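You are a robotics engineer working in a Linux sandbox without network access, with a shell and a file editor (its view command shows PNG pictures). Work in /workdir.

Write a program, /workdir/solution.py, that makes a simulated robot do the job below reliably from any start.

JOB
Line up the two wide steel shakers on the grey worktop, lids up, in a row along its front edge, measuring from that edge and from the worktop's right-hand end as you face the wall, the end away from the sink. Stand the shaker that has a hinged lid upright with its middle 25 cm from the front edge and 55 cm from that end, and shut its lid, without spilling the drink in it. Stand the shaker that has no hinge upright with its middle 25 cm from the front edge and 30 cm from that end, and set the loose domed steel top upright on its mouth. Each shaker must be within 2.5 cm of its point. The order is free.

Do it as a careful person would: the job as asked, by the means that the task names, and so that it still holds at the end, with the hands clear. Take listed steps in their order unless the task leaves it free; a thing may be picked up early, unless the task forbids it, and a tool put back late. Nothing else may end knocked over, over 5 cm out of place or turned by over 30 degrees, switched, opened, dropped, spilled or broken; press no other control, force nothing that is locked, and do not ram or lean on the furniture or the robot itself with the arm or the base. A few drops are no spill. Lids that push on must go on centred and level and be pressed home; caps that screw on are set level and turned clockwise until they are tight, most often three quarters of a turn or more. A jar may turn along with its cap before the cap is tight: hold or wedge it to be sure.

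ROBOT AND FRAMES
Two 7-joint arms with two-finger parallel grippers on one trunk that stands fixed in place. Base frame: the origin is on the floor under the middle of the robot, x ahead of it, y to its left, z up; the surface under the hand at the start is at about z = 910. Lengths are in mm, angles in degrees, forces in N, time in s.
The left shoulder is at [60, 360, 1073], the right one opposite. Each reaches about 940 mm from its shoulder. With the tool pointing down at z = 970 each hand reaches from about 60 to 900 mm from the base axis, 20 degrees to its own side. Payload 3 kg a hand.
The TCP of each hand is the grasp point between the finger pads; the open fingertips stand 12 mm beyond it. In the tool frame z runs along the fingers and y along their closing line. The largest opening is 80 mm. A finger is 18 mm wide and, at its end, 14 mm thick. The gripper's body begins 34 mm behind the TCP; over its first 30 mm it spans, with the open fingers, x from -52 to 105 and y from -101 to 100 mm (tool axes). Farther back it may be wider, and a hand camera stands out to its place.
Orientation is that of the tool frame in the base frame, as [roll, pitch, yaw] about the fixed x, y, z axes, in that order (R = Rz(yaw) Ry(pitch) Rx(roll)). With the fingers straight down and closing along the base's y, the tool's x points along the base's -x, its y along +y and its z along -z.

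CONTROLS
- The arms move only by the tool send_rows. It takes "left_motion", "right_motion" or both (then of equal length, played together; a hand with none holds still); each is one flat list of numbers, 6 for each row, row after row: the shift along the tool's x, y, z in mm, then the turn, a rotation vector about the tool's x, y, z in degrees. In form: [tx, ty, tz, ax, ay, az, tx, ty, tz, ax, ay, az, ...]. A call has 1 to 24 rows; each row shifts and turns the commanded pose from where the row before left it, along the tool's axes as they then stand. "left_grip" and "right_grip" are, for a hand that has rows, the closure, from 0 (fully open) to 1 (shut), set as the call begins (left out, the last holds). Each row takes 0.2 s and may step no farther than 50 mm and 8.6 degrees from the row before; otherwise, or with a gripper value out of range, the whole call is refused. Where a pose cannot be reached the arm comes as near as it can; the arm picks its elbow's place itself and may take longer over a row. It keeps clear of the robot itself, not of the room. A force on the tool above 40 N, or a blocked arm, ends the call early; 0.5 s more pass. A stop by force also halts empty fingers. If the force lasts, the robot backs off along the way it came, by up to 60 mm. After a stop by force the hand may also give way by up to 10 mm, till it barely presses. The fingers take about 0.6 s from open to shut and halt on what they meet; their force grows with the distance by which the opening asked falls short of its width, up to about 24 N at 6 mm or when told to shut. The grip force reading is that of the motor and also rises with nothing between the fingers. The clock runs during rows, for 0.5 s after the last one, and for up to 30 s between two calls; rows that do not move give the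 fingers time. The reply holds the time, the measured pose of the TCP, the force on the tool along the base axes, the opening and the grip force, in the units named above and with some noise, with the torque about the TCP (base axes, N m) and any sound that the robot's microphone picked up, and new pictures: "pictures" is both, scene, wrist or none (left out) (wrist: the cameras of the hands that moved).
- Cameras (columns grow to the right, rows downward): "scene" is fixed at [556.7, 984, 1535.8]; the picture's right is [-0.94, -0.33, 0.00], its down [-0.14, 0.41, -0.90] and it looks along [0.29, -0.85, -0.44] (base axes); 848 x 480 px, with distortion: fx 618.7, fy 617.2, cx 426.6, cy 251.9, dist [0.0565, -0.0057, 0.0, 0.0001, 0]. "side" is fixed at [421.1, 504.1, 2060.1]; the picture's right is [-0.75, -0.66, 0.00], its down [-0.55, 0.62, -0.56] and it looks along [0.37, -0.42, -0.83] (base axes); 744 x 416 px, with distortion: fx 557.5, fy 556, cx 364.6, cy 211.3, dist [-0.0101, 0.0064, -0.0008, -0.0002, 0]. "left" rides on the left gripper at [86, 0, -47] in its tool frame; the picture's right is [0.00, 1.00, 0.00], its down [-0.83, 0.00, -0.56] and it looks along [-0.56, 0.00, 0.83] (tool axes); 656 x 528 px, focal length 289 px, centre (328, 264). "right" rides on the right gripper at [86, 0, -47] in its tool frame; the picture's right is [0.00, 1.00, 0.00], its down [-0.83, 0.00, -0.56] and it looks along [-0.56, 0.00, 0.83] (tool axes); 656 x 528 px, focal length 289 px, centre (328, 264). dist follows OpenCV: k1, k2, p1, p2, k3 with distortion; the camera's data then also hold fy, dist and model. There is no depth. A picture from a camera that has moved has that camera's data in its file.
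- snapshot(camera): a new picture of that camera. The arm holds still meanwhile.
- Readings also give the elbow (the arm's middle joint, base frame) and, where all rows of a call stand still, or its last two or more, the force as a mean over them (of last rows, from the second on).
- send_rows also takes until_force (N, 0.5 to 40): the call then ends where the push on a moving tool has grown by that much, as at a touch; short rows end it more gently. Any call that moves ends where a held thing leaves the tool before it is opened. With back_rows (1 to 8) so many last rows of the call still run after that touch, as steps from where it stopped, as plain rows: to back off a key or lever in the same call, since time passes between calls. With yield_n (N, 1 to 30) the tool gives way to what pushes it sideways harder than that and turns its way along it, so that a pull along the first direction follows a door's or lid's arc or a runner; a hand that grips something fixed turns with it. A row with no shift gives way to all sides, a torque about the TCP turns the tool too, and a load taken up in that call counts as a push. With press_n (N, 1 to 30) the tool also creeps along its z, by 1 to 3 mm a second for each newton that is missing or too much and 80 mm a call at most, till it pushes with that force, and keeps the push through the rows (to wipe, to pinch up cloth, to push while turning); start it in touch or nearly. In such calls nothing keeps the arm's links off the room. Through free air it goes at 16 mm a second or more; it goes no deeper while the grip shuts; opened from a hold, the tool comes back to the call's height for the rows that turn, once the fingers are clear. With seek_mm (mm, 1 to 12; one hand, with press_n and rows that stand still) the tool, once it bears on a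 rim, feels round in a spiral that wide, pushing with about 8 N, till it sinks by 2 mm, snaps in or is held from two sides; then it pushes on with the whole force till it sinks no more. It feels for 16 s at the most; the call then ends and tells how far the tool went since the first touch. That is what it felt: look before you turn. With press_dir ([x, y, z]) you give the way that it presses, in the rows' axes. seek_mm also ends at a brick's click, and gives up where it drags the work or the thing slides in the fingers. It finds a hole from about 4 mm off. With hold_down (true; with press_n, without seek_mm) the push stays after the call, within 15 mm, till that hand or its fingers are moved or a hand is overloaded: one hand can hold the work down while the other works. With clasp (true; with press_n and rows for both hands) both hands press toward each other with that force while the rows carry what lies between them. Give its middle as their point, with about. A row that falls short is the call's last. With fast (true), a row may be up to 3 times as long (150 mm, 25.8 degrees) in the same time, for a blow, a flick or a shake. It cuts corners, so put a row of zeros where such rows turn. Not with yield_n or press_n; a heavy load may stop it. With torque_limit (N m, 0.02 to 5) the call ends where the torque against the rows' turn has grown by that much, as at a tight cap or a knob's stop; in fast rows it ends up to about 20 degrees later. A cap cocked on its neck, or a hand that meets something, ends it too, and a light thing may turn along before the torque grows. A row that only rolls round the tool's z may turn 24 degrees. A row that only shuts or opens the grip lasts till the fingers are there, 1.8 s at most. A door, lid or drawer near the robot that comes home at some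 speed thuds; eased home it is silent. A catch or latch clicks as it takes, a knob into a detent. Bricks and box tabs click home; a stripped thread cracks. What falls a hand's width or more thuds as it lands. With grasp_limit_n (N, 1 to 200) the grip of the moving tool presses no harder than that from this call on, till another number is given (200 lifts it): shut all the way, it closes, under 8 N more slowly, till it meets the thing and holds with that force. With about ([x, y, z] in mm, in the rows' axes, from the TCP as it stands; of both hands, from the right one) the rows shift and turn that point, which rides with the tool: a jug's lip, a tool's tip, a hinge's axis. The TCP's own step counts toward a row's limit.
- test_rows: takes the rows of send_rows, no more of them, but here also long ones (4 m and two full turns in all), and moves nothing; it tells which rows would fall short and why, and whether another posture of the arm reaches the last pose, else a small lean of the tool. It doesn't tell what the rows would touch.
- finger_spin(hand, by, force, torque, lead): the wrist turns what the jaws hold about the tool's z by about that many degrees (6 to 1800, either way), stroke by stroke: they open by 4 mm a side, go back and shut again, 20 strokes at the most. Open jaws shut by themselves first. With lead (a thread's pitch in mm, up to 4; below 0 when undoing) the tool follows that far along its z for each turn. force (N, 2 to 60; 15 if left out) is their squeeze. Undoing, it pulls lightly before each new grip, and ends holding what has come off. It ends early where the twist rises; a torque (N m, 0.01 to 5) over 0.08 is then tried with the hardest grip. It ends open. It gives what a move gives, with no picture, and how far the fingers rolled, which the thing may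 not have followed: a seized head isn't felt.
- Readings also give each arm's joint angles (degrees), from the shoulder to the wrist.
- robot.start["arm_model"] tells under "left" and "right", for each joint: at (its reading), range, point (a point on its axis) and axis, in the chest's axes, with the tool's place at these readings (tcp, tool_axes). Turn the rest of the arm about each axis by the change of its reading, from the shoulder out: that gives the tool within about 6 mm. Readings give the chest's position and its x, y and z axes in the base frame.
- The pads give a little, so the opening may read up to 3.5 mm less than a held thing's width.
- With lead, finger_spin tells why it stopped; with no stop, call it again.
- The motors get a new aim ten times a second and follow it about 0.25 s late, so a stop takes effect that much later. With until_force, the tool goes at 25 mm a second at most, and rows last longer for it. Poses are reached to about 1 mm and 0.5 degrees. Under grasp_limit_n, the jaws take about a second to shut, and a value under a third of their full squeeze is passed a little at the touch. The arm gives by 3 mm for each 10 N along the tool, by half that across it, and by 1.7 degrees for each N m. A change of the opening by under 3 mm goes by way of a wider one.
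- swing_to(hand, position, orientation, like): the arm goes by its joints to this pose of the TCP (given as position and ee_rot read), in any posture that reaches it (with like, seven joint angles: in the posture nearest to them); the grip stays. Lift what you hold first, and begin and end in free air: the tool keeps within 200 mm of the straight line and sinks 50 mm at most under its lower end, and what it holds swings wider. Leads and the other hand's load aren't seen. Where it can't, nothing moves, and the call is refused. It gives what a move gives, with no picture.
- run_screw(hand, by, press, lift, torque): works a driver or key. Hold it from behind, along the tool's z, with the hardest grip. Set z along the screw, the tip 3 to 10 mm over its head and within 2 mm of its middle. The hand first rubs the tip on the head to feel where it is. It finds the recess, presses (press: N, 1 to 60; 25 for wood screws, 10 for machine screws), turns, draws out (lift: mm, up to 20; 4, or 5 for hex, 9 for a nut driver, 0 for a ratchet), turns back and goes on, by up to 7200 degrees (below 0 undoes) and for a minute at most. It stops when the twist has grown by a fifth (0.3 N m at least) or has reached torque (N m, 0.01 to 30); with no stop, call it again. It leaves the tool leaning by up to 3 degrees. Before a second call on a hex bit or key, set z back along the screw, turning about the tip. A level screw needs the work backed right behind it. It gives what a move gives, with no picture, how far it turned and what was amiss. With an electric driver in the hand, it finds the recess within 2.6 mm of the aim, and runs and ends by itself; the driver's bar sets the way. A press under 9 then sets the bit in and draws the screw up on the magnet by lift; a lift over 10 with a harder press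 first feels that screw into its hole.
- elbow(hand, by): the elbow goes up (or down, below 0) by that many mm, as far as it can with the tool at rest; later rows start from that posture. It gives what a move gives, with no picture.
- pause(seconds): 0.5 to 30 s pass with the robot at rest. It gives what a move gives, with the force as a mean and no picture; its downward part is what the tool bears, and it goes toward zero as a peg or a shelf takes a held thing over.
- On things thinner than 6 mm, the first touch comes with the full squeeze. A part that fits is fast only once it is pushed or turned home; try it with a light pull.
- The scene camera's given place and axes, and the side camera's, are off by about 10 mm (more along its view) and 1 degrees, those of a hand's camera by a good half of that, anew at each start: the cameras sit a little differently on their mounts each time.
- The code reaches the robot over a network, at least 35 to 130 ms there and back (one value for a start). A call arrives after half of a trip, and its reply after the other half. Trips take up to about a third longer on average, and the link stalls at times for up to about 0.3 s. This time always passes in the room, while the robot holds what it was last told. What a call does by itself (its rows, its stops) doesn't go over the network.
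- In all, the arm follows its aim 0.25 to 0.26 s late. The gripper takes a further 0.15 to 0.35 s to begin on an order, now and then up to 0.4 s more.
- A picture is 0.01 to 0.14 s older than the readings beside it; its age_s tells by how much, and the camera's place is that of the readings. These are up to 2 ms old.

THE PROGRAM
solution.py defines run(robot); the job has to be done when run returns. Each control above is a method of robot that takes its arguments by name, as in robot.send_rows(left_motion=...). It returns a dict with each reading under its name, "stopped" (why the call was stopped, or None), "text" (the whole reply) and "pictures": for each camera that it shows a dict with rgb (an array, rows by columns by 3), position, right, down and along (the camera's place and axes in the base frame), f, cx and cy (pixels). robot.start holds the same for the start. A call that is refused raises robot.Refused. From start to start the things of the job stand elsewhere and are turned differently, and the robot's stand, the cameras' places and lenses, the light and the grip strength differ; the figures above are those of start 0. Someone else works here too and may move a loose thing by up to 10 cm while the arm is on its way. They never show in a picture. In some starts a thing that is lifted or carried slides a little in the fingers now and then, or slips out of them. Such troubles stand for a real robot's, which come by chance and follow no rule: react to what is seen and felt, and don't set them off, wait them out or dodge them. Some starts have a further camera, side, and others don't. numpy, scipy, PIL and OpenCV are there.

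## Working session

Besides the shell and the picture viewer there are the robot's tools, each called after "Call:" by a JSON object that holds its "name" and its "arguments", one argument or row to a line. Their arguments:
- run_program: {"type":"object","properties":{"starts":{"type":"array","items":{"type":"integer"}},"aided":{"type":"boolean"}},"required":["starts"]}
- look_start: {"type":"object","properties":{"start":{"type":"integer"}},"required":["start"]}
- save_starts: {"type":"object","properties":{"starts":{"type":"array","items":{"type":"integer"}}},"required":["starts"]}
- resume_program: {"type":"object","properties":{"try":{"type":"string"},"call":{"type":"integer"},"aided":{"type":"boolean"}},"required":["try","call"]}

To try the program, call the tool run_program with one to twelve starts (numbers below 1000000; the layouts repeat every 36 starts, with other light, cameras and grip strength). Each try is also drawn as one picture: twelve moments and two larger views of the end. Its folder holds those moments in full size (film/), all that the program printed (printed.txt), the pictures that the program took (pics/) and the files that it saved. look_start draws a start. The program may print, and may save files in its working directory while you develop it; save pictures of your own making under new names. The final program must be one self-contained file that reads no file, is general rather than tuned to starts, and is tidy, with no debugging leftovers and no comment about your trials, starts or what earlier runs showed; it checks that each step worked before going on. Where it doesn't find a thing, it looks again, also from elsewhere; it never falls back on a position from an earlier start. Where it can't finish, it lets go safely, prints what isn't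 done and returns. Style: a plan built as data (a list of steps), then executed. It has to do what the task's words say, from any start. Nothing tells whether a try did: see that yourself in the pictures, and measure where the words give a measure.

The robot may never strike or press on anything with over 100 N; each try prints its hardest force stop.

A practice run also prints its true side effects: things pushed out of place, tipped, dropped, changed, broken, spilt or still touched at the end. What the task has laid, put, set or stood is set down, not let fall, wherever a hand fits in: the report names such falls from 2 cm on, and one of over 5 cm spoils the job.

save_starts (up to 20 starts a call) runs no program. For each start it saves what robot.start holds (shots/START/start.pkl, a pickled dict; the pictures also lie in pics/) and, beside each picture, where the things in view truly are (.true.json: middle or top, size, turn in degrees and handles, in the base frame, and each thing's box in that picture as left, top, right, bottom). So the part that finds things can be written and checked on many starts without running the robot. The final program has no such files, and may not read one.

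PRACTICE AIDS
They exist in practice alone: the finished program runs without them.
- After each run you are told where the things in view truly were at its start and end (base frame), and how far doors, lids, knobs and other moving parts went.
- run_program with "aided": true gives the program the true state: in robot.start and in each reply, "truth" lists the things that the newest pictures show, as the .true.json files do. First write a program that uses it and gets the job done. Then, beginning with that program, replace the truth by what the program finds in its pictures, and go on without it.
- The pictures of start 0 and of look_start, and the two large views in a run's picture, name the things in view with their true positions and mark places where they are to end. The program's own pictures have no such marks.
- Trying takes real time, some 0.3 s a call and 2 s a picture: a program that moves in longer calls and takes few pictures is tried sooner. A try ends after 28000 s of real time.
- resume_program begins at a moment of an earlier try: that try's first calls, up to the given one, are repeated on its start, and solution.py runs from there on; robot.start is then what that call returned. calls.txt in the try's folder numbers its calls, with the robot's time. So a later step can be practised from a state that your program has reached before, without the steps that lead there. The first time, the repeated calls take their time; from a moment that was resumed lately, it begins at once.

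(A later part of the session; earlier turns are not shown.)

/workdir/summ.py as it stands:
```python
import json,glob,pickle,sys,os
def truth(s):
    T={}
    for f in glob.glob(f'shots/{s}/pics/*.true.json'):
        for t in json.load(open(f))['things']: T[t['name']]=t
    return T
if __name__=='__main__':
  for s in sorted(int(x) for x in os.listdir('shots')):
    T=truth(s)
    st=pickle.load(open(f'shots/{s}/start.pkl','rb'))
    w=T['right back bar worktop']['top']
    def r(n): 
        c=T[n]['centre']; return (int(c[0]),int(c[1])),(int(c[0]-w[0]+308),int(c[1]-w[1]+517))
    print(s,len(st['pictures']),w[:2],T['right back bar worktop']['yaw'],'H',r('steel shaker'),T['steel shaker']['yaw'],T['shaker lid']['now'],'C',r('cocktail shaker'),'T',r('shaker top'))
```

```bash
cd /workdir; cat src/20_arm.py
```

```text
# ---------------------------------------------------------------------------- the arms

TRAVEL_Z = WORKTOP_Z + 310.0
LOOK_TILT = 34.0
CAMERA = np.array([86.0, 0.0, -47.0])
STILL = np.zeros(6)


def tool_axes(heading, tilt=LOOK_TILT, lean=0.0):
    """Fingers down, tilted toward the heading, with the camera on the far side; lean tips them left."""
    return turn(UP, heading) @ turn([1, 0, 0], lean) @ turn([0, 1, 0], -tilt) @ np.diag([1.0, -1.0, -1.0])


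def clearance(position, axes, opening, obstacles):
    """How near the hand in this pose comes to a cloud of points."""
    local = (obstacles[gap(obstacles, position) < 330] - position) @ axes
    boxes = HAND_SHAPE + [block((-10, 10), (-opening / 2 - 22, opening / 2 + 22), (12, -34))]
    return min(np.linalg.norm(local - np.clip(local, box.min(axis=0), box.max(axis=0)), axis=1).min(initial=99)
               for box in boxes)


def rows_between(start, goal, shares):
    """Rows along the straight line from one pose to another, ending at these shares of the way."""
    spin = Rotation.from_matrix(start[1].T @ goal[1]).as_rotvec()
    shift = start[1].T @ (goal[0] - start[0])
    return [np.r_[Rotation.from_rotvec(-a * spin).apply(shift), np.degrees(spin)] * (b - a)
            for a, b in zip(shares, shares[1:])]


class Arm:
    """One arm with its hand and camera."""

    def __init__(self, robot, hand):
        self.robot, self.hand = robot, hand
        self.reading = robot.start
        self.shoulder = np.add(robot.start["chest position"], robot.start["arm_model"][hand]["point"][1])
        self.outward = 1 if hand == "left" else -1
        self.mount_errors = []

    @property
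    def position(self):
        return np.array(self.reading[self.hand + "_position"], float)

    @property
    def axes(self):
        return Rotation.from_euler("xyz", self.reading[self.hand + "_ee_rot"], degrees=True).as_matrix()

    @property
    def opening(self):
        return float(self.reading[self.hand + "_gripper_width"])

    def spare_reach(self, position, axes):
        """How much farther from the shoulder the wrist could go than it does in this pose."""
        flange = position - 207 * axes[:, 2] - self.shoulder
        across = flange - (flange @ axes[:, 2]) * axes[:, 2]
        return 716 - np.linalg.norm(flange - 88 * across / np.linalg.norm(across))

    def within_reach(self, position, axes):
        """The place nearest to this one, toward the shoulder, that the tool can reach."""
        for _ in range(40):
            if self.spare_reach(position, axes) > 12:
                break
            position = position - 8 * level(bearing(position - self.shoulder))
        return position

    def can_follow(self, *poses):
        poses = [(self.position, self.axes), *poses]
        rows = [rows_between(start, goal, (0, 0.5, 1)) for start, goal in zip(poses, poses[1:])]
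        return "fall short" not in self.robot.test_rows(**{self.hand + "_motion": np.ravel(rows).tolist()})["text"]

    def send(self, rows, opening=None, **options):
        """Play the rows. True if nothing stopped them."""
        if opening is not None:
            options[self.hand + "_grip"] = 1 - opening / 80
        for i in range(0, len(rows), 24):
            motion = {self.hand + "_motion": np.ravel(rows[i:i + 24]).tolist()}
            self.reading = self.robot.send_rows(**motion, **options)
            if self.reading["stopped"]:
                return False
        return True

    def move(self, *poses, step=40.0, smooth=False, **options):
        """Go through the poses in rows no longer than step. True if nothing stopped the tool."""
        poses, rows = [(self.position, self.axes), *poses], []
        for start, goal in zip(poses, poses[1:]):
            whole = rows_between(start, goal, (0, 1))[0]
            count = max(np.linalg.norm(whole[:3]) / step, np.linalg.norm(whole[3:]) / min(8.0, step / 3), 1)
            shares = np.linspace(0, 1, int(np.ceil(count * (np.pi / 2 if smooth else 1))) + 1)
            rows += rows_between(start, goal, (1 - np.cos(np.pi * shares)) / 2 if smooth else shares)
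        return self.send(rows + [STILL], **options)

    def reach(self, *poses, **options):
        """Go through the poses, and make sure that the tool got there."""
        if not self.move(*poses, **options):
            raise Setback(f"the {self.hand} hand was {self.reading['stopped']}")
        if np.linalg.norm(self.position - poses[-1][0]) > 12:
            raise Setback(f"the {self.hand} hand fell short")

    def shift(self, by, step=15.0, **options):
        """Go straight on by so much without turning. True if nothing stopped the tool."""
        return self.move((self.position + by, self.axes), step=step, **options)

    def set_opening(self, opening):
        self.send([STILL] * 5, opening=opening)

    def view(self):
        """A new picture. Where the open fingers show in it tells how the camera sits on its mount."""
        picture = self.robot.snapshot(camera=self.hand)["pictures"][self.hand]
        if len(self.mount_errors) < 3 and self.opening > 75 and self.position[2] > TRAVEL_Z - 20:
            fingers = View(picture).find(finger_shape(self.opening), self.position, 16, spread(24, 1.5), [self.axes])
            if fingers.quality > 0.3:
                self.mount_errors.append(self.axes.T @ (fingers.place - self.position))
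        view = View(picture, self.axes @ np.median(self.mount_errors or [np.zeros(3)], axis=0))
        view.hide(posed(finger_shape(self.opening, 1.5) + HAND_SHAPE[:1], self.position, self.axes))
        return view

    def face_camera_out(self):
        """Roll the hand until its camera is on the far side, the way that the last joint allows."""
        roll = np.degrees(np.arctan2(self.axes[0, 1], self.axes[0, 0]))
        if abs(roll) > 90:
            roll = self.outward * ((self.outward * roll) % 360)
            self.send([np.r_[0, 0, 0, 0, 0, roll / 12]] * 12, opening=80)

    def over(self, position, axes):
        """The pose at travel height from which the tool comes down to a place."""
        return self.within_reach(at_height(position, TRAVEL_Z), axes), axes

    def rise(self):
        """Back out of the things, straight up at first."""
        if self.position[2] < TRAVEL_Z - 10:
            clear = at_height(self.position, min(self.position[2] + 40, TRAVEL_Z))
            self.move((clear, self.axes), self.over(clear, self.axes), step=25)

    def look_down(self, place, z=TRAVEL_Z, heading=0.0):
        """A view from over a place."""
        axes = tool_axes(heading)
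        self.rise()
        self.reach((self.within_reach(at_height(place - axes @ CAMERA, z), axes), axes), opening=80)
        return self.view()

    def park(self):
        self.rise()
        place = np.array([560.0, self.shoulder[1] + 40 * self.outward, TRAVEL_Z + 50])
        if np.linalg.norm(self.position - place) > 10:
            self.move((place, tool_axes(0)))
```

```bash
cd /workdir; cat src/30_job.py; cat dev/wrap.py; cat tr.sh; ls; ls runs tries 2>/dev/null
```

```text
# ---------------------------------------------------------------------------- the job

LIFT = 10.0
HOVER = 24.0
LID_GIVE = 6.0
CAP_GRIP = 75.0
TILTS = (20, 27, 34, 41, 48, 55, 62)
SURVEYS = [{"right": [(680, -380, 0), (740, -120, 0)], "left": [(780, 120, 0), (800, 320, 0)]},
           {"right": [(600, -500, -20), (800, -400, 20), (800, -150, 20)],
            "left": [(640, 0, -20), (820, 200, -20), (780, 430, 15)]}]

Grip = namedtuple("Grip", "offset axes opening widths awkwardness")
Hold = namedtuple("Hold", "arm thing grip offset stance")


def rim_grips(shaker):
    """Pinches of the wall at one side of the mouth, as deep as the gripper's face allows."""
    for side, heading, tilt in itertools.product((-1, 1), range(-60, 71, 5), TILTS):
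        depth = min(16.0, 35 * np.cos(np.radians(tilt)) - 15 * np.sin(np.radians(tilt)) - 4)
        offset = (shaker.height - depth) * UP + (shaker.radius - 2) * level(heading + 90 * side)
        yield Grip(offset, tool_axes(heading, tilt, -4 * side), 34, (1.5, 14), ((tilt - 29) / 8.5) ** 2)


def cap_grips(top):
    """Grips across the small cap on the dome."""
    for heading, tilt in itertools.product(range(-90, 91, 10), TILTS):
        yield Grip(CAP_GRIP * top.axes[:, 2], tool_axes(heading, tilt), 80, (36, 52), ((tilt - 34) / 7) ** 2)


class Job:
    """What is known of the worktop, and the actions and checks that the plan is made of."""

    def __init__(self, robot):
        self.right, self.left = Arm(robot, "right"), Arm(robot, "left")
        self.plain = Thing("plain shaker", PLAIN_SHAPE)
        self.hinged = Thing("hinged shaker", HINGED_SHAPE)
        self.top = Thing("domed top", TOP_SHAPE)
        self.things = [self.top, self.plain, self.hinged]
        self.corner = None
        self.hold = None
        self.lid_pushed = self.lid_pressed = self.looked_over = False

    def point(self, from_front, from_end):
        return self.corner.place + self.corner.axes @ [from_front, from_end, 0]

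    def seat(self):
        """Where the top's foot lies when it sits in the plain shaker's mouth."""
        return self.plain.foot + (self.plain.height - SPIGOT) * UP

    def top_is_up(self):
        return self.top.foot is not None and self.top.foot[2] > WORKTOP_Z + 60

    def others(self, thing):
        return [other for other in self.things if other is not thing and other.foot is not None]

    def use(self, arm):
        """Get the other arm out of this one's way."""
        (self.left if arm is self.right else self.right).park()
        return arm

    def arm_for(self, thing):
        return self.use(self.left if thing is self.hinged else self.right)

    # ------------------------------------------------------------------------ finding things

    def survey(self):
        """Look over the whole worktop, then from elsewhere, till all that is missing has been seen."""
        for places in SURVEYS:
            views = [self.use(arm).look_down(np.array([x, y, 0.0]), TRAVEL_Z + 50, heading)
                     for arm in (self.left, self.right) for x, y, heading in places[arm.hand]]
            if self.corner is None:
                corner = find_corner(views[-len(places["right"]):])
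                if corner.quality < 0.55:
                    continue
                self.corner = corner
            for thing in self.things:
                if thing.foot is None:
                    self.spot(thing, views)
            if self.all_found():
                return

    def spot(self, thing, views):
        """Find a thing that stands anywhere on the worktop, clear of the other ones."""
        xs, ys = (c + np.arange(30, far, 4.0) for c, far in zip(self.corner.place, (530, 950)))
        quality = match_map(views, posed(thing.shape, WORKTOP_Z * UP), xs, ys).ravel()
        places = block(xs, ys, [WORKTOP_Z])
        for other in self.others(thing):
            quality[gap(places, other.foot) < 70] = 0
        if quality.max() > SEEN:
            thing.foot, thing.axes = places[quality.argmax()], UPRIGHT

    def sight(self, thing):
        """Unless its pose is fresh, look at a thing from above, and from elsewhere if it doesn't show."""
        for z, heading, reach in ((TRAVEL_Z, 0, 130), (TRAVEL_Z + 50, 25, 180)):
            if not thing.fresh:
                view = self.arm_for(thing).look_down(thing.foot, z, heading)
                thing.fresh = self.follow(thing, view, 20, self.lid_pushed) or self.follow(thing, view, reach)
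                if thing.fresh and thing is self.hinged:
                    thing.fresh = self.follow_lid(view)
        if not thing.fresh:
            thing.foot = None
            raise Setback(f"the {thing.name} is not where it was")

    def follow(self, thing, view, reach, with_lid=False):
        """Update a thing's place from a view. False if it doesn't show within reach of the last one."""
        if thing is self.top:
            return self.follow_top(view, reach)
        match = view.find(thing.parts if with_lid else thing.shape, thing.foot, reach)
        taken = [other.foot for other in self.others(thing) if other is not self.top]
        if match.quality < SEEN or any(gap(match.place, foot) < 60 for foot in taken):
            return False
        thing.foot = match.place
        return True

    def follow_lid(self, view):
        """The lid is either seen raised, or has been pushed down."""
        raised = find_raised_lid(view, self.hinged.foot)
        if raised:
            self.hinged.lid, self.lid_pushed, self.lid_pressed = raised, False, False
        return bool(raised) or self.lid_pushed

    def follow_top(self, view, reach):
        """The top may stand on the worktop, or sit level or askew on the plain shaker's mouth."""
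        matches = [view.find(TOP_SHAPE, at_height(self.top.foot, WORKTOP_Z), reach)]
        if gap(self.top.foot, self.plain.foot) < reach + 10:
            askew = [UPRIGHT] + [turn(level(way), angle) for angle in (6, 12, 18) for way in range(0, 360, 30)]
            matches.append(view.find(TOP_SHAPE, self.seat(), 10, (0, 5, 10), askew, np.eye(3)[:2]))
        match = max(matches, key=lambda found: found.quality)
        if match.quality < SEEN:
            return False
        self.top.foot, self.top.axes = match.place, match.axes
        return True

    def see_top_and_mouth(self):
        """Measure the held top and the plain shaker's mouth in one picture."""
        arm, top = self.hold.arm, self.top
        view = arm.view()
        across = arm.axes[:, 1]
        swung = [turn(across, angle) @ top.axes for angle in spread(12, 4)]
        firm = view.find(TOP_SHAPE, top.foot, 4, stances=[top.axes])
        slid = view.find(TOP_SHAPE, top.foot, 14, spread(12, 3), swung, [across])
        match = slid if slid.quality > firm.quality + 0.1 else firm
        if match.quality < SEEN:
            return False
        top.foot, top.axes = match.place, match.axes
        self.note_hold(arm, top, self.hold.grip)
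        view.hide(top.body)
        return self.follow(self.plain, view, 15)

    # ------------------------------------------------------------------------ handling things

    def disturb(self, place):
        """Whatever stands near a place where a hand works has to be looked at again."""
        self.looked_over = False
        for thing in self.things:
            thing.fresh = thing.fresh and gap(thing.foot, place) > 200

    def obstacles(self, thing):
        """Points on the other things and along the clutter at the wall."""
        wall = [self.point(500, along) + z * UP for along in range(450, 1000, 25) for z in range(0, 280, 25)]
        return np.vstack(wall + [part for other in self.others(thing) for part in other.body])

    def choose_grip(self, arm, thing, goal):
        """The roomiest grip with which the arm can take the thing and bring its foot to the goal."""
        fixed = near = self.obstacles(thing)
        if thing.lid:
            near = np.vstack([fixed, *posed(lid_shape(*thing.lid), thing.foot + LID_GIVE * level(thing.lid[0]))])
        natural = bearing(thing.foot - arm.shoulder) / 2
        ranked = []
        for grip in cap_grips(thing) if thing is self.top else rim_grips(thing):
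            start, end = thing.foot + grip.offset, goal + grip.offset
            hover = at_height(start, thing.foot[2] + thing.height + HOVER)
            spare = min(arm.spare_reach(place, grip.axes) for place in (hover, end + 25 * UP))
            if spare < 2:
                continue
            way_down = [*np.linspace(arm.over(hover, grip.axes)[0], hover, 4), start]
            room = min(clearance(end, grip.axes, grip.opening, fixed),
                       *(clearance(place, grip.axes, grip.opening, near) for place in way_down))
            if room > 1:
                twist = abs(bearing(grip.axes[:, 0]) - natural)
                merit = min(room, 15) + min(spare, 24) / 4 - twist / 10 - grip.awkwardness
                ranked.append((merit, grip, [way_down[0], hover, start, end, end + 25 * UP]))
        for _, grip, places in sorted(ranked, key=lambda entry: -entry[0])[:25]:
            if arm.can_follow(*[(place, grip.axes) for place in places]):
                return grip
        raise Setback(f"there is no way to grip the {thing.name}")

    def take(self, thing, goal):
        """Come down on a thing, watching that it stays there, and grip it."""
        self.disturb(thing.foot)
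        arm = self.arm_for(thing)
        grip = self.choose_grip(arm, thing, goal)
        hover = at_height(thing.foot + grip.offset, thing.foot[2] + thing.height + HOVER)
        high = arm.over(hover, grip.axes)[0]
        arm.reach((high, grip.axes), opening=grip.opening)
        summit = np.vstack(thing.body)[:, 2].max()
        for above in np.arange(0, summit + HOVER + 1 - hover[2], 40)[::-1]:
            stage = hover + (high - hover) * above / (high[2] - hover[2])
            arm.reach((stage, grip.axes), step=25, until_force=2)
            if not self.follow(thing, arm.view(), 8, with_lid=True):
                raise Setback(f"the {thing.name} is no longer under the hand")
        target = thing.foot + grip.offset
        arm.reach((at_height(target, hover[2] - 5), grip.axes), (target, grip.axes), step=10, until_force=2)
        arm.set_opening(0)
        self.note_hold(arm, thing, grip)
        self.check_hold()

    def note_hold(self, arm, thing, grip):
        self.hold = Hold(arm, thing, grip, arm.axes.T @ (thing.foot - arm.position), arm.axes.T @ thing.axes)

    def check_hold(self):
        """Update the held thing's pose, and make sure that it is still between the fingers."""
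        arm, thing, grip, offset, stance = self.hold
        thing.foot, thing.axes = arm.position + arm.axes @ offset, arm.axes @ stance
        if not grip.widths[0] < arm.opening < grip.widths[1]:
            self.let_go()
            raise Setback(f"the fingers don't hold the {thing.name}")

    def bring(self, foot, **options):
        """Move the held thing, upright, till its foot is there. True if nothing stopped it."""
        arm, thing = self.hold[:2]
        correction = righting(thing.axes[:, 2])
        free = arm.move((foot + correction @ (arm.position - thing.foot), correction @ arm.axes), **options)
        self.check_hold()
        return free

    def set_down(self):
        """Lower the held thing till something bears it, and let go."""
        self.bring(at_height(self.hold.thing.foot, WORKTOP_Z - 8), step=3, until_force=2.5)
        self.let_go()

    def let_go(self):
        arm, thing, grip = self.hold[:3]
        self.hold = None
        thing.foot, thing.axes = at_height(thing.foot, WORKTOP_Z), UPRIGHT
        self.disturb(thing.foot)
        arm.set_opening(grip.opening)
        arm.rise()

    def carry(self, thing, goal):
        """Move a thing to a place on the worktop, lifting it no more than it takes."""
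        self.take(thing, goal)
        self.put(goal, LIFT + SPIGOT * (thing is self.top and self.top_is_up()))

    def put(self, goal, lift):
        thing = self.hold.thing
        if self.bring(thing.foot + lift * UP, step=5):
            self.bring(at_height(goal, thing.foot[2]), step=15, smooth=True)
        self.set_down()

    def get_clear(self):
        """Put down whatever is held and take the hands out from among the things."""
        if self.hold:
            self.set_down()
        for arm in (self.left, self.right):
            arm.rise()

    # ------------------------------------------------------------------------ steps and their checks

    def all_found(self):
        return self.corner is not None and all(thing.foot is not None for thing in self.things)

    def way_is_clear(self, point):
        """The plain shaker is on its point already, or can get there without meeting the top."""
        if self.stands(self.plain, point):
            return True
        return gap(np.linspace(self.plain.foot, self.point(*point), 20), self.top.foot).min() > 95

    def spare_place(self):
        """A free place for the top, near its shaker."""
        places = [self.point(*point) for point in ((250, 135), (110, 200), (390, 200))]
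        return max(places, key=lambda place: min(160, gap(place, self.plain.foot)))

    def put_top_aside(self):
        self.carry(self.top, self.spare_place())

    def stands(self, shaker, point):
        """Whether a shaker is on its point. An open one, which can be gripped again, has to be well on it."""
        if shaker is self.plain:
            self.sight(self.top)
            covered = self.top_is_up()
            if covered:
                shaker.foot = at_height(self.top.foot, WORKTOP_Z)
        else:
            covered = self.lid_pushed
        if not (covered and shaker is self.plain):
            self.sight(shaker)
        return gap(shaker.foot, self.point(*point)) < (21 if covered else 10)

    def stand(self, shaker, point):
        if shaker is self.hinged and self.lid_pushed:
            raise Setback("its lid is down, so that its rim can't be gripped")
        self.carry(shaker, self.point(*point))

    def lid_is_shut(self):
        self.sight(self.hinged)
        return self.lid_pressed

    def shut_lid(self):
        """Push the lid over along its arc with the shut fingertips, then press it down."""
        shaker = self.hinged
        self.disturb(shaker.foot)
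        arm = self.arm_for(shaker)
        hinge, opening = shaker.lid
        inward = -level(hinge)
        axes = tool_axes(np.clip(hinge - 110, -35, 40))

        def behind(angle, radius=82.0, off=16.0):
            cos, sin = np.cos(np.radians(angle)), np.sin(np.radians(angle))
            across, up = radius * cos - off * sin - HINGE_OUT, radius * sin + off * cos + HINGE_HEIGHT
            return shaker.foot + across * inward + up * UP, axes

        start = behind(opening + 7, 85, 35)
        arm.reach(arm.over(*start), opening=0)
        arm.reach(start, step=15, until_force=2)
        if not self.follow(shaker, arm.view(), 8, with_lid=True):
            raise Setback(f"the {shaker.name} is no longer by the hand")
        shaker.lid, self.lid_pushed = (hinge, 0.0), True
        arm.reach(*[behind(angle) for angle in np.r_[np.arange(opening - 2, 12, -7), 12]], step=12)
        touched = not arm.move(behind(0, 70, 4), step=2, until_force=8)
        self.lid_pressed = touched and arm.position[2] < behind(0, 70, 30)[0][2]
        arm.rise()

    def top_is_on(self):
        self.sight(self.top)
        return self.top_is_up() and slant(self.top.axes[:, 2]) < 4

    def put_top_on(self):
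        """Lift the top beside the shaker, see how it hangs, and ease it into the mouth."""
        top = self.top
        self.take(top, self.seat())
        over_rim = self.seat()[2] + SPIGOT + 7
        self.bring(at_height(top.foot, max(over_rim, top.foot[2] + 15)), step=25, smooth=True)
        for _ in range(4):
            beside = self.plain.foot - 92 * level(bearing(self.hold.arm.axes[:, 0]))
            self.bring(at_height(beside, over_rim), step=20, smooth=True)
            if not self.see_top_and_mouth():
                break
            self.bring(self.seat() + (SPIGOT + 4) * UP, step=20, smooth=True)
            self.bring(self.seat() - 6 * UP, step=2, until_force=3)
            if top.foot[2] < self.seat()[2] + SPIGOT / 2:
                self.let_go()
                return
            self.bring(at_height(top.foot, over_rim + 3), step=5)
        self.put(self.spare_place(), 0)

    def look_over(self):
        """Have all things looked at anew by the checks of the other steps."""
        for thing in self.things:
            thing.fresh = False
        self.looked_over = True


# ---------------------------------------------------------------------------- the plan

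Step = namedtuple("Step", "aim is_done act")
PLAIN_POINT, HINGED_POINT = (250, 300), (250, 550)
ATTEMPTS = 8


def make_plan(job):
    return [
        Step("find the worktop's corner and the three things", job.all_found, job.survey),
        Step("have the domed top out of the plain shaker's way",
             partial(job.way_is_clear, PLAIN_POINT), job.put_top_aside),
        Step("stand the plain shaker on its point",
             partial(job.stands, job.plain, PLAIN_POINT), partial(job.stand, job.plain, PLAIN_POINT)),
        Step("stand the hinged shaker on its point",
             partial(job.stands, job.hinged, HINGED_POINT), partial(job.stand, job.hinged, HINGED_POINT)),
        Step("shut the hinged lid", job.lid_is_shut, job.shut_lid),
        Step("set the domed top on the plain shaker", job.top_is_on, job.put_top_on),
        Step("see that it all still holds", lambda: job.looked_over, job.look_over),
    ]


def execute(plan, job, robot):
    """Act on the first step whose check fails, over and over. Returns the steps that are left undone."""
    attempts = Counter()
    while True:
        step = plan[0]
        try:
            job.get_clear()
            for step in plan:
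                if not step.is_done():
                    break
            else:
                return []
            if attempts[step.aim] < ATTEMPTS:
                step.act()
        except (Setback, robot.Refused) as setback:
            print(f"{step.aim}: {setback}")
        attempts[step.aim] += 1
        if attempts[step.aim] > ATTEMPTS:
            return plan[plan.index(step):]


def run(robot):
    job = Job(robot)
    for arm in (job.left, job.right):
        arm.face_camera_out()
    for step in execute(make_plan(job), job, robot):
        print("Not done:", step.aim)
    job.get_clear()
    for arm in (job.left, job.right):
        arm.park()


# ======================= development logging
import pickle, sys
np.set_printoptions(precision=1, suppress=True, linewidth=200)
_run = run
def run(robot):
    log=[]; trace=open('trace.txt','w'); S={'truth':{}, 't':0}
    def note(*a): print(f"{S['t']:6.1f}",*a,file=trace,flush=True)
    def keep(r):
        if 't' in r: S['t']=r['t']
        for t in r.get('truth',[]) or []: S['truth'][t['name']]=t
    class R:
        def __getattr__(s,n): return getattr(robot,n)
        def send_rows(s,**k):
            r=robot.send_rows(**k); S['t']=r['t']; h='left' if 'left_motion' in k else 'right'
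            note('   ',sys._getframe(2).f_code.co_name,h[0],len(k[h+'_motion'])//6,r[h+'_position'],np.round(r[h+'_ee_rot']),'F',r[h+'_wrist_force'],'T',r[h+'_ft_torque'],'w',r[h+'_gripper_width'],(r['stopped'] or '')[:90],[r[x] for x in r if 'hear' in x or 'sound' in x] or '')
            return r
        def snapshot(s,camera):
            r=robot.snapshot(camera=camera); keep(r); p=dict(r['pictures'][camera]); p['rgb']=cv2.imencode('.png',p['rgb'])[1]
            a=getattr(S['job'],camera); log.append(dict(tag=sys._getframe(2).f_code.co_name,pic=p,truth=r.get('truth',[]),tcp=a.position,axes=a.axes,opening=a.opening,hand=camera,t=S['t']))
            note('  pic',len(log)-1,camera); return r
    N={'plain shaker':'cocktail shaker','hinged shaker':'steel shaker','domed top':'shaker top'}
    def err(th):
        t=S['truth'].get(N[th.name])
        if th.foot is None: return f'{th.name} None'
        o=f"{th.name} {th.foot} slant {slant(th.axes[:,2]):.1f}"
        if t: o+=f" ERR {th.foot+th.axes[:,2]*th.height/2-t['centre']} true tilt {t.get('tilt')}"
        if th.lid: o+=f" lid {np.array(th.lid)} true {S['truth'].get('shaker lid',{}).get('now')}"
        return o
    def spy(cls,name,after):
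        f=getattr(cls,name)
        def g(self,*a,**k):
            r=f(self,*a,**k); note(name,after(self,r,*a)); return r
        setattr(cls,name,g)
    init=Job.__init__
    def _init(self,r): S['job']=self; init(self,r)
    Job.__init__=_init
    spy(View,'find',lambda s,r,parts,near,reach,*a:f"reach {reach} q {r.quality:.2f} {r.place} slant {slant(r.axes[:,2]):.1f}")
    spy(Job,'follow',lambda s,r,th,*a:f"{r} {err(th)}")
    spy(Job,'spot',lambda s,r,th,*a:f"{err(th)} corner {s.corner.place} {s.corner.quality:.2f} {bearing(s.corner.axes[:,0])}")
    spy(Job,'choose_grip',lambda s,r,*a:f"head {bearing(r.axes[:,0]):.0f} tilt {slant(-r.axes[:,2]):.0f} off {r.offset}")
    spy(Job,'see_top_and_mouth',lambda s,r,*a:f"{r} {err(s.top)}")
    spy(Job,'follow_lid',lambda s,r,*a:f"{r} {err(s.hinged)} {s.lid_pressed}")
    _p=print
    globals()['print']=lambda *a,**k:_p(*a,**k) if k else (_p(*a),note('PRINT',*a))
    try: _run(R())
    finally:
        for e in log: e['err']=np.median(getattr(S['job'],e['hand']).mount_errors or [np.zeros(3)],axis=0)
        pickle.dump(log,open('log.pkl','wb'))
# tr.sh run from to
grep -v ' find ' runs/$1/trace.txt | awk -v a=$2 -v b=$3 '$1>=a && $1<=b' | grep -v ' pic ' | sed 's/the force on the tool changed.*the/FORCE/; s/  */ /g' | cut -c1-190
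crop.py
dev
kin.py
mk.sh
mont.py
old
pics
prof.py
runs
shots
solution.py
src
start0
summ.py
t1.py
t2.py
t3.py
t4.py
t5.py
t6.py
t7.py
t8.py
tr.sh
vt.py
runs:
003_start4
004_start4
005_start4
006_start4
007_start4
008_start1
009_start13
010_start12
010_start16
010_start19
010_start2
010_start5
010_start8
011_start0
011_start12
012_start1
012_start16
012_start19
012_start30
012_start4
012_start40
012_start41
012_start5
```

```bash
cd /workdir; cat runs/012_start1/printed.txt | tail -30; grep -n -E 'find|follow' runs/012_start1/trace.txt | awk '$2>120 || $1 ~ /:1[2-9][0-9]/' | head -60 | cut -c1-200
```

```text
stand the plain shaker on its point: the plain shaker is no longer under the hand
Not done: set the domed top on the plain shaker
Not done: see that it all still holds
94: 128.3 find reach 20 q 0.80 [784.1  51.5 910. ] slant 0.0
95: 128.3 follow True hinged shaker [784.1  51.5 910. ] slant 0.0 ERR [ 1.1  1.5 -0.5] true tilt 0 lid [ 91.5 116. ] true 115.6
96: 128.3 follow_lid True hinged shaker [784.1  51.5 910. ] slant 0.0 ERR [ 1.1  1.5 -0.5] true tilt 0 lid [ 88.5 114. ] true 115.6 False
100: 135.6 find reach 8 q 0.63 [785.   50.5 910. ] slant 0.0
101: 135.6 follow True hinged shaker [785.   50.5 910. ] slant 0.0 ERR [ 2.   0.5 -0.5] true tilt 0 lid [ 88.5 114. ] true 115.6
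107: 146.6 find reach 20 q 0.58 [783.9  52.1 910. ] slant 0.0
108: 146.6 follow True hinged shaker [783.9  52.1 910. ] slant 0.0 ERR [ 0.9  2.1 -0.5] true tilt 0 lid [88.5  0. ] true -0.0
109: 146.6 follow_lid True hinged shaker [783.9  52.1 910. ] slant 0.0 ERR [ 0.9  2.1 -0.5] true tilt 0 lid [88.5  0. ] true -0.0 True
115: 162.9 find reach 8 q 0.74 [ 738.6 -344.9  910. ] slant 0.0
116: 162.9 follow True domed top [ 738.6 -344.9  910. ] slant 0.0 ERR [0.6 0.1 0.2] true tilt 0
122: 174.2 find reach 4 q 0.62 [ 688.1 -196.6 1058.7] slant 0.1
123: 174.2 find reach 14 q 0.70 [ 687.2 -196.4 1062.2] slant 2.4
124: 174.2 find reach 15 q 0.81 [ 781.3 -196.7  910. ] slant 0.0
125: 174.2 follow True plain shaker [ 781.3 -196.7  910. ] slant 0.0 ERR [0.3 0.3 0. ] true tilt 0
132: 185.1 find reach 4 q 0.68 [ 689.5 -196.  1059.3] slant 0.1
133: 185.1 find reach 14 q 0.69 [ 689.5 -196.1 1057.1] slant 0.6
134: 185.1 find reach 15 q 0.80 [ 780.9 -196.8  910. ] slant 0.0
135: 185.1 follow True plain shaker [ 780.9 -196.8  910. ] slant 0.0 ERR [-0.1  0.2  0. ] true tilt 0
143: 197.9 find reach 20 q 0.40 [ 776.6 -212.6  910. ] slant 0.0
144: 197.9 find reach 10 q 0.70 [ 781.3 -196.3 1043.6] slant 7.0
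145: 197.9 follow True domed top [ 781.3 -196.3 1043.6] slant 7.0 ERR [-3.8 -1.7  1.5] true tilt 0
150: 203.5 find reach 8 q 0.14 [ 769.6 -197.4  910. ] slant 0.0
151: 203.5 find reach 10 q 0.70 [ 770.3 -196.4 1039.4] slant 5.3
152: 203.5 follow True domed top [ 770.3 -196.4 1039.4] slant 5.3 ERR [-5.5  0.  -2.6] true tilt 0
158: 214.1 find reach 4 q 0.69 [ 692.7 -216.6 1060.2] slant 0.2
159: 214.1 find reach 14 q 0.74 [ 693.6 -214.5 1063.8] slant 0.2
160: 214.1 find reach 15 q 0.71 [ 781.6 -196.4  910. ] slant 0.0
161: 214.1 follow True plain shaker [ 781.6 -196.4  910. ] slant 0.0 ERR [0.6 0.6 0. ] true tilt 0
168: 224.1 find reach 4 q 0.51 [ 690.7 -214.1 1059.8] slant 0.4
169: 224.1 find reach 14 q 0.74 [ 695.5 -213.  1059.6] slant 3.7
170: 224.1 find reach 15 q 0.69 [ 781.6 -196.3  910. ] slant 0.0
171: 224.1 follow True plain shaker [ 781.6 -196.3  910. ] slant 0.0 ERR [0.6 0.7 0. ] true tilt 0
178: 234.7 find reach 4 q 0.67 [ 691.6 -213.9 1058.5] slant 0.4
179: 234.7 find reach 14 q 0.71 [ 699.8 -212.8 1061.6] slant 4.2
180: 234.7 find reach 15 q 0.70 [ 781.5 -196.2  910. ] slant 0.0
181: 234.7 follow True plain shaker [ 781.5 -196.2  910. ] slant 0.0 ERR [0.5 0.8 0. ] true tilt 0
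188: 245.3 find reach 4 q 0.66 [ 691.  -213.7 1059.5] slant 0.1
189: 245.3 find reach 14 q 0.72 [ 699.6 -212.3 1062.4] slant 5.3
190: 245.3 find reach 15 q 0.72 [ 781.1 -196.3  910. ] slant 0.0
191: 245.3 follow True plain shaker [ 781.1 -196.3  910. ] slant 0.0 ERR [0.1 0.7 0. ] true tilt 0
205: 278.8 find reach 20 q 0.66 [ 783.3 -360.7  910. ] slant 0.0
206: 278.8 follow True domed top [ 783.3 -360.7  910. ] slant 0.0 ERR [0.3 0.3 0.2] true tilt 0
209: 280.9 find reach 20 q 0.82 [ 781.4 -197.1  910. ] slant 0.0
210: 280.9 follow True plain shaker [ 781.4 -197.1  910. ] slant 0.0 ERR [ 0.4 -0.1  0. ] true tilt 0
215: 292.1 find reach 8 q 0.71 [ 783.8 -361.1  910. ] slant 0.0
216: 292.1 follow True domed top [ 783.8 -361.1  910. ] slant 0.0 ERR [ 0.8 -0.1  0.2] true tilt 0
222: 303.6 find reach 4 q 0.68 [ 687.8 -199.1 1058.5] slant 0.0
223: 303.6 find reach 14 q 0.73 [ 687.  -198.9 1062.2] slant 2.4
224: 303.6 find reach 15 q 0.81 [ 781.  -196.8  910. ] slant 0.0
225: 303.6 follow True plain shaker [ 781.  -196.8  910. ] slant 0.0 ERR [0.  0.2 0. ] true tilt 0
232: 314.4 find reach 4 q 0.67 [ 688.9 -197.3 1059. ] slant 0.0
233: 314.4 find reach 14 q 0.67 [ 692.  -197.3 1059.3] slant 11.8
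234: 314.4 find reach 15 q 0.79 [ 781.  -196.5  910. ] slant 0.0
235: 314.4 follow True plain shaker [ 781.  -196.5  910. ] slant 0.0 ERR [-0.   0.5  0. ] true tilt 0
243: 326.5 find reach 20 q 0.38 [ 784.2 -209.2  910. ] slant 0.0
244: 326.5 find reach 10 q 0.70 [ 781.8 -194.8 1043.5] slant 6.7
245: 326.5 follow True domed top [ 781.8 -194.8 1043.5] slant 6.7 ERR [-3.1 -1.9  1.4] true tilt 0
250: 332.9 find reach 8 q 0.11 [ 790.4 -194.7  910. ] slant 0.0
251: 332.9 find reach 10 q 0.71 [ 780.4 -195.3 1043.1] slant 0.5
252: 332.9 follow True domed top [ 780.4 -195.3 1043.1] slant 0.5 ERR [0.3 0.1 1.4] true tilt 0
```

```bash
cd /workdir; sh tr.sh 012_start1 146 280; cat vt.py
```

```text
 146.6 move l 4 [739.6, 52.6, 1220.7] [180. -34. -0.] F [-0.1, 1.1, 0.5] T [-0.01, 0.01, 0.02] w 79.8 
 146.6 follow True hinged shaker [783.9 52.1 910. ] slant 0.0 ERR [ 0.9 2.1 -0.5] true tilt 0 lid [88.5 0. ] true -0.0
 146.6 follow_lid True hinged shaker [783.9 52.1 910. ] slant 0.0 ERR [ 0.9 2.1 -0.5] true tilt 0 lid [88.5 0. ] true -0.0 True
 150.8 move l 11 [558.4, 398.6, 1269.0] [180. -34. 0.] F [-0.1, 0.1, 0.5] T [-0.05, 0.05, -0.02] w 79.8 
 150.8 choose_grip head 0 tilt 34 off [ 0. 0. 75.]
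 153.5 move r 6 [736.1, -343.2, 1221.4] [180. -34. 0.] F [-0.3, 0.3, -0.7] T [-0.02, 0.01, -0.03] w 80.3 
 162.9 move r 9 [741.2, -343.6, 1024.1] [180. -34. 0.] F [1.0, -0.2, 0.1] T [-0.01, 0.06, -0.02] w 80.3 
 162.9 follow True domed top [ 738.6 -344.9 910. ] slant 0.0 ERR [0.6 0.1 0.2] true tilt 0
 165.7 move r 6 [737.3, -344.8, 986.2] [-180. -34. -0.] F [-0.1, 0.8, -0.9] T [-0.03, -0.01, -0.02] w 80.3 
 167.9 set_opening r 5 [737.4, -345.0, 986.2] [-180. -34. -0.] F [-1.0, 0.5, 1.0] T [-0.01, 0.02, -0.04] w 44.7 
 170.7 move r 11 [737.5, -346.2, 1134.4] [-180. -34. -0.] F [0.0, 0.3, -1.8] T [0.02, 0.04, 0.07] w 44.7 
 174.2 move r 14 [687.0, -196.3, 1134.9] [-180. -34. -0.] F [-0.6, -0.1, -2.4] T [-0.03, -0.01, 0.01] w 44.7 
 174.2 follow True plain shaker [ 781.3 -196.7 910. ] slant 0.0 ERR [0.3 0.3 0. ] true tilt 0
 174.2 see_top_and_mouth True domed top [ 688.1 -196.6 1058.7] slant 0.1 ERR [ 0.2 -0.6 -0.1] true tilt 0
 179.6 move r 9 [782.1, -196.0, 1132.1] [-180. -34. -0.] F [0.2, -1.1, -0.4] T [0.0, 0.01, -0.02] w 44.7 
 181.2 move r 12 [780.9, -196.5, 1127.9] [-180. -34. -0.] F [-0.4, -0.4, 1.0] T [0.04, -0.02, 0.0] w 44.7 stopped in row 5 (right hand): FORCE 
 182.7 move r 4 [781.1, -196.2, 1137.9] [-180. -34. -0.] F [-0.4, -0.1, -1.0] T [0.03, 0.01, 0.0] w 44.7 
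 185.1 move r 9 [688.2, -195.9, 1135.5] [-180. -34. -0.] F [-0.9, 0.2, -0.8] T [0.01, 0.03, 0.02] w 44.7 
 185.1 follow True plain shaker [ 780.9 -196.8 910. ] slant 0.0 ERR [-0.1 0.2 0. ] true tilt 0
 185.1 see_top_and_mouth True domed top [ 689.5 -196. 1059.3] slant 0.1 ERR [ 0.4 -0.1 0.6] true tilt 0
 190.2 move r 9 [779.6, -197.3, 1132.7] [-180. -34. -0.] F [0.2, -0.7, -1.0] T [-0.03, -0.01, 0.01] w 44.7 
 192.8 move r 12 [779.1, -196.4, 1118.3] [180. -34. 0.] F [0.1, 0.4, 0.0] T [0.06, -0.01, -0.02] w 44.7 stopped in row 10 (right hand): FORCE 
 194.8 set_opening r 5 [779.1, -196.4, 1118.2] [180. -34. 0.] F [-0.1, -0.4, -0.5] T [0.04, 0.03, 0.0] w 79.7 
 196.6 move r 6 [779.9, -196.3, 1220.1] [180. -34. 0.] F [-0.5, 0.6, 0.2] T [-0.02, 0.01, -0.02] w 79.7 
 197.9 move r 3 [735.3, -196.8, 1220.4] [180. -34. 0.] F [0.0, -0.4, 0.0] T [-0.02, 0.0, 0.0] w 79.7 
 197.9 follow True domed top [ 781.3 -196.3 1043.6] slant 7.0 ERR [-3.8 -1.7 1.5] true tilt 0
 197.9 choose_grip head 10 tilt 34 off [-8.2 -3.9 74.4]
 200.3 move r 3 [772.9, -200.8, 1219.3] [-180. -34. 10.] F [0.2, 0.0, -0.9] T [0.03, -0.01, -0.03] w 79.7 
 203.5 move r 4 [772.9, -200.2, 1160.0] [180. -34. 10.] F [0.3, 0.5, 0.0] T [0.03, -0.01, 0.05] w 79.7 
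 203.5 follow True domed top [ 770.3 -196.4 1039.4] slant 5.3 ERR [-5.5 0. -2.6] true tilt 0
 208.2 move r 8 [760.2, -200.6, 1115.2] [-180. -34. 10.] F [0.0, -0.8, -0.2] T [0.0, -0.01, 0.0] w 79.7 
 210.6 set_opening r 5 [760.5, -200.4, 1115.6] [-180. -34. 10.] F [0.6, -0.5, -0.6] T [0.01, 0.05, -0.04] w 42.0 
 211.9 move r 3 [755.6, -199.3, 1133.3] [178. -39. 11.] F [0.4, -0.5, -1.8] T [0.0, 0.0, 0.02] w 42.0 
 214.1 move r 8 [674.2, -218.2, 1135.3] [178. -39. 11.] F [-0.2, -0.4, -0.2] T [0.02, 0.05, 0.03] w 42.0 
 214.1 follow True plain shaker [ 781.6 -196.4 910. ] slant 0.0 ERR [0.6 0.6 0. ] true tilt 0
 214.1 see_top_and_mouth True domed top [ 692.7 -216.6 1060.2] slant 0.2 ERR [-3.2 -1.4 -3.5] true tilt 5
 218.4 move r 9 [762.7, -197.7, 1130.6] [178. -39. 11.] F [0.2, -0.2, -0.7] T [0.02, 0.02, 0.03] w 42.0 
 220.2 move r 11 [763.1, -197.6, 1123.1] [178. -39. 11.] F [0.1, -0.4, -1.2] T [-0.06, 0.01, 0.01] w 42.1 stopped in row 6 (right hand): FORCE 
 221.7 move r 4 [763.4, -197.9, 1137.4] [178. -39. 11.] F [0.9, 0.3, -0.8] T [0.02, 0.03, -0.02] w 42.1 
 224.1 move r 9 [673.4, -216.5, 1134.9] [178. -39. 11.] F [-0.2, -0.3, -0.9] T [0.01, 0.03, 0.01] w 42.1 
 224.1 follow True plain shaker [ 781.6 -196.3 910. ] slant 0.0 ERR [0.6 0.7 0. ] true tilt 0
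 224.1 see_top_and_mouth True domed top [ 695.5 -213. 1059.6] slant 3.7 ERR [-3.4 -0.7 -3.2] true tilt 7
 228.8 move r 9 [763.7, -198.4, 1131.8] [178. -35. 11.] F [-0.6, -1.2, -0.9] T [0.02, -0.01, 0.0] w 42.1 
 230.8 move r 11 [763.6, -198.7, 1124.7] [178. -35. 11.] F [-0.4, 0.1, -0.1] T [-0.01, -0.03, -0.02] w 42.1 stopped in row 6 (right hand): FORCE 
 232.2 move r 4 [764.0, -198.5, 1138.4] [178. -35. 11.] F [-0.6, 0.1, -1.8] T [0.01, 0.02, -0.03] w 42.1 
 234.7 move r 9 [674.2, -215.9, 1135.2] [178. -34. 11.] F [0.0, -0.9, -0.6] T [0.01, 0.0, -0.01] w 42.1 
 234.7 follow True plain shaker [ 781.5 -196.2 910. ] slant 0.0 ERR [0.5 0.8 0. ] true tilt 0
 234.7 see_top_and_mouth True domed top [ 691.6 -213.9 1058.5] slant 0.4 ERR [-4.1 -0.8 -3.2] true tilt 5
 239.4 move r 9 [762.8, -198.7, 1134.0] [178. -35. 12.] F [-0.2, 0.4, -1.2] T [-0.02, 0.02, 0.0] w 42.1 
 241.4 move r 12 [762.6, -198.2, 1124.0] [178. -35. 12.] F [1.0, -0.7, -0.5] T [0.03, 0.01, 0.06] w 41.7 stopped in row 7 (right hand): FORCE 
 242.9 move r 4 [763.9, -199.3, 1138.6] [178. -35. 11.] F [-0.9, -0.1, -1.3] T [0.03, 0.01, 0.02] w 41.7 
 245.3 move r 9 [673.2, -216.1, 1136.0] [178. -35. 11.] F [-0.7, -0.7, -0.9] T [0.03, -0.02, 0.01] w 41.7 
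 245.3 follow True plain shaker [ 781.1 -196.3 910. ] slant 0.0 ERR [0.1 0.7 0. ] true tilt 0
 245.3 see_top_and_mouth True domed top [ 691. -213.7 1059.5] slant 0.1 ERR [-4.1 -0.8 -3.3] true tilt 6
 250.8 move r 9 [764.4, -199.6, 1132.5] [178. -35. 11.] F [-0.5, 0.4, -1.5] T [0.0, 0.06, -0.01] w 41.7 
 252.8 move r 11 [763.7, -198.0, 1123.8] [178. -35. 11.] F [0.8, 0.1, 0.0] T [0.0, -0.01, 0.02] w 41.7 stopped in row 7 (right hand): FORCE 
 254.2 move r 4 [764.0, -198.0, 1139.0] [178. -35. 12.] F [-0.1, 0.6, -0.8] T [-0.02, 0.03, 0.01] w 41.7 
 255.3 move r 2 [764.0, -198.0, 1138.8] [178. -35. 12.] F [-0.4, 0.6, -1.7] T [-0.03, 0.01, -0.03] w 41.7 
 259.7 move r 19 [762.0, -365.2, 1139.5] [178. -35. 12.] F [0.3, 0.8, -0.8] T [0.03, 0.05, 0.0] w 41.7 
 265.2 move r 24 [761.2, -364.4, 1067.4] [178. -35. 11.] F [-0.2, 0.3, -0.3] T [0.05, 0.04, -0.02] w 41.7 
 270.6 move r 24 [760.3, -364.3, 997.7] [178. -35. 11.] F [-0.3, -0.3, -1.0] T [-0.01, 0.03, 0.03] w 41.7 
 272.5 move r 7 [760.5, -363.4, 986.1] [178. -35. 11.] F [0.8, -0.2, -0.2] T [-0.01, 0.04, -0.01] w 41.7 stopped in row 6 (right hand): FORCE 
 274.7 set_opening r 5 [760.5, -363.4, 986.1] [178. -35. 11.] F [-0.5, -0.4, 0.1] T [0.0, -0.04, 0.01] w 79.7 
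 277.6 move r 11 [760.2, -363.9, 1220.3] [178. -35. 11.] F [0.4, 0.1, 0.1] T [-0.01, 0.0, -0.03] w 79.7 
 278.8 move r 3 [732.2, -361.3, 1219.7] [180. -34. 0.] F [-0.2, -0.6, 0.0] T [0.0, -0.03, 0.01] w 79.7 
 278.8 follow True domed top [ 783.3 -360.7 910. ] slant 0.0 ERR [0.3 0.3 0.2] true tilt 0
import pickle,glob,json,time,numpy as np,cv2,os
np.set_printoptions(precision=2,suppress=True,linewidth=200)
for f in sorted(glob.glob('/workdir/src/*.py')): exec(compile(open(f).read(),f,'exec'))
from summ import truth
CAM=np.array([[0,1,0],[-.8265,0,-.563],[-.563,0,.8265]])
def mkview(p,opening=80):
    A=np.array([p['right'],p['down'],p['along']]); tool=A.T@CAM; tcp=np.array(p['position'])-tool@[86,0,-47]
    v=View(p); v.hide(posed(finger_shape(opening,1.5)+HAND_SHAPE[:1],tcp,tool)); v.rgb=p['rgb']; return v
def loadpic(f):
    p=json.load(open(f[:-4]+'.json')); p['rgb']=cv2.imread(f)[...,::-1]; return p
def draw(v,partslist,k=1):
    im=(255*(v.rgb[...,::-1]/255.)**.75).astype('u1'); im[v.clear==0]//=2
    im=cv2.resize(im,None,fx=k,fy=k,interpolation=cv2.INTER_CUBIC)
    for parts in partslist:
        P,N=v.outline(parts)
        for u in v.project(P): cv2.circle(im,tuple(int(round(a)) for a in (u+.5)*k-.5),1,(0,255,0),-1)
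    return im
NAMES={'cocktail shaker':PLAIN_SHAPE,'steel shaker':HINGED_SHAPE,'shaker top':TOP_SHAPE}
def loadlog(d):
    L=pickle.load(open(d+'/log.pkl','rb'))
    for e in L:
        e['pic']['rgb']=cv2.imdecode(e['pic']['rgb'],1); e['T']={t['name']:t for t in e.get('truth',[])}
    return L
def view_of(e):
    v=View(e['pic'],e['axes']@e.get('err',np.zeros(3))); v.hide(posed(finger_shape(e['opening'],1.5)+HAND_SHAPE[:1],e['tcp'],e['axes'])); v.rgb=e['pic']['rgb']; return v
def calibrate(L):
    for h in('left','right'):
        E=[]
        for e in L:
            if e['hand']==h and len(E)<3 and e['opening']>75:
                m=View(e['pic']).find(finger_shape(e['opening']),e['tcp'],16,spread(24,1.5),[e['axes']]); E.append(e['axes'].T@(m.place-e['tcp']))
        for e in L:
            if e['hand']==h: e['err']=np.median(E,axis=0)
```

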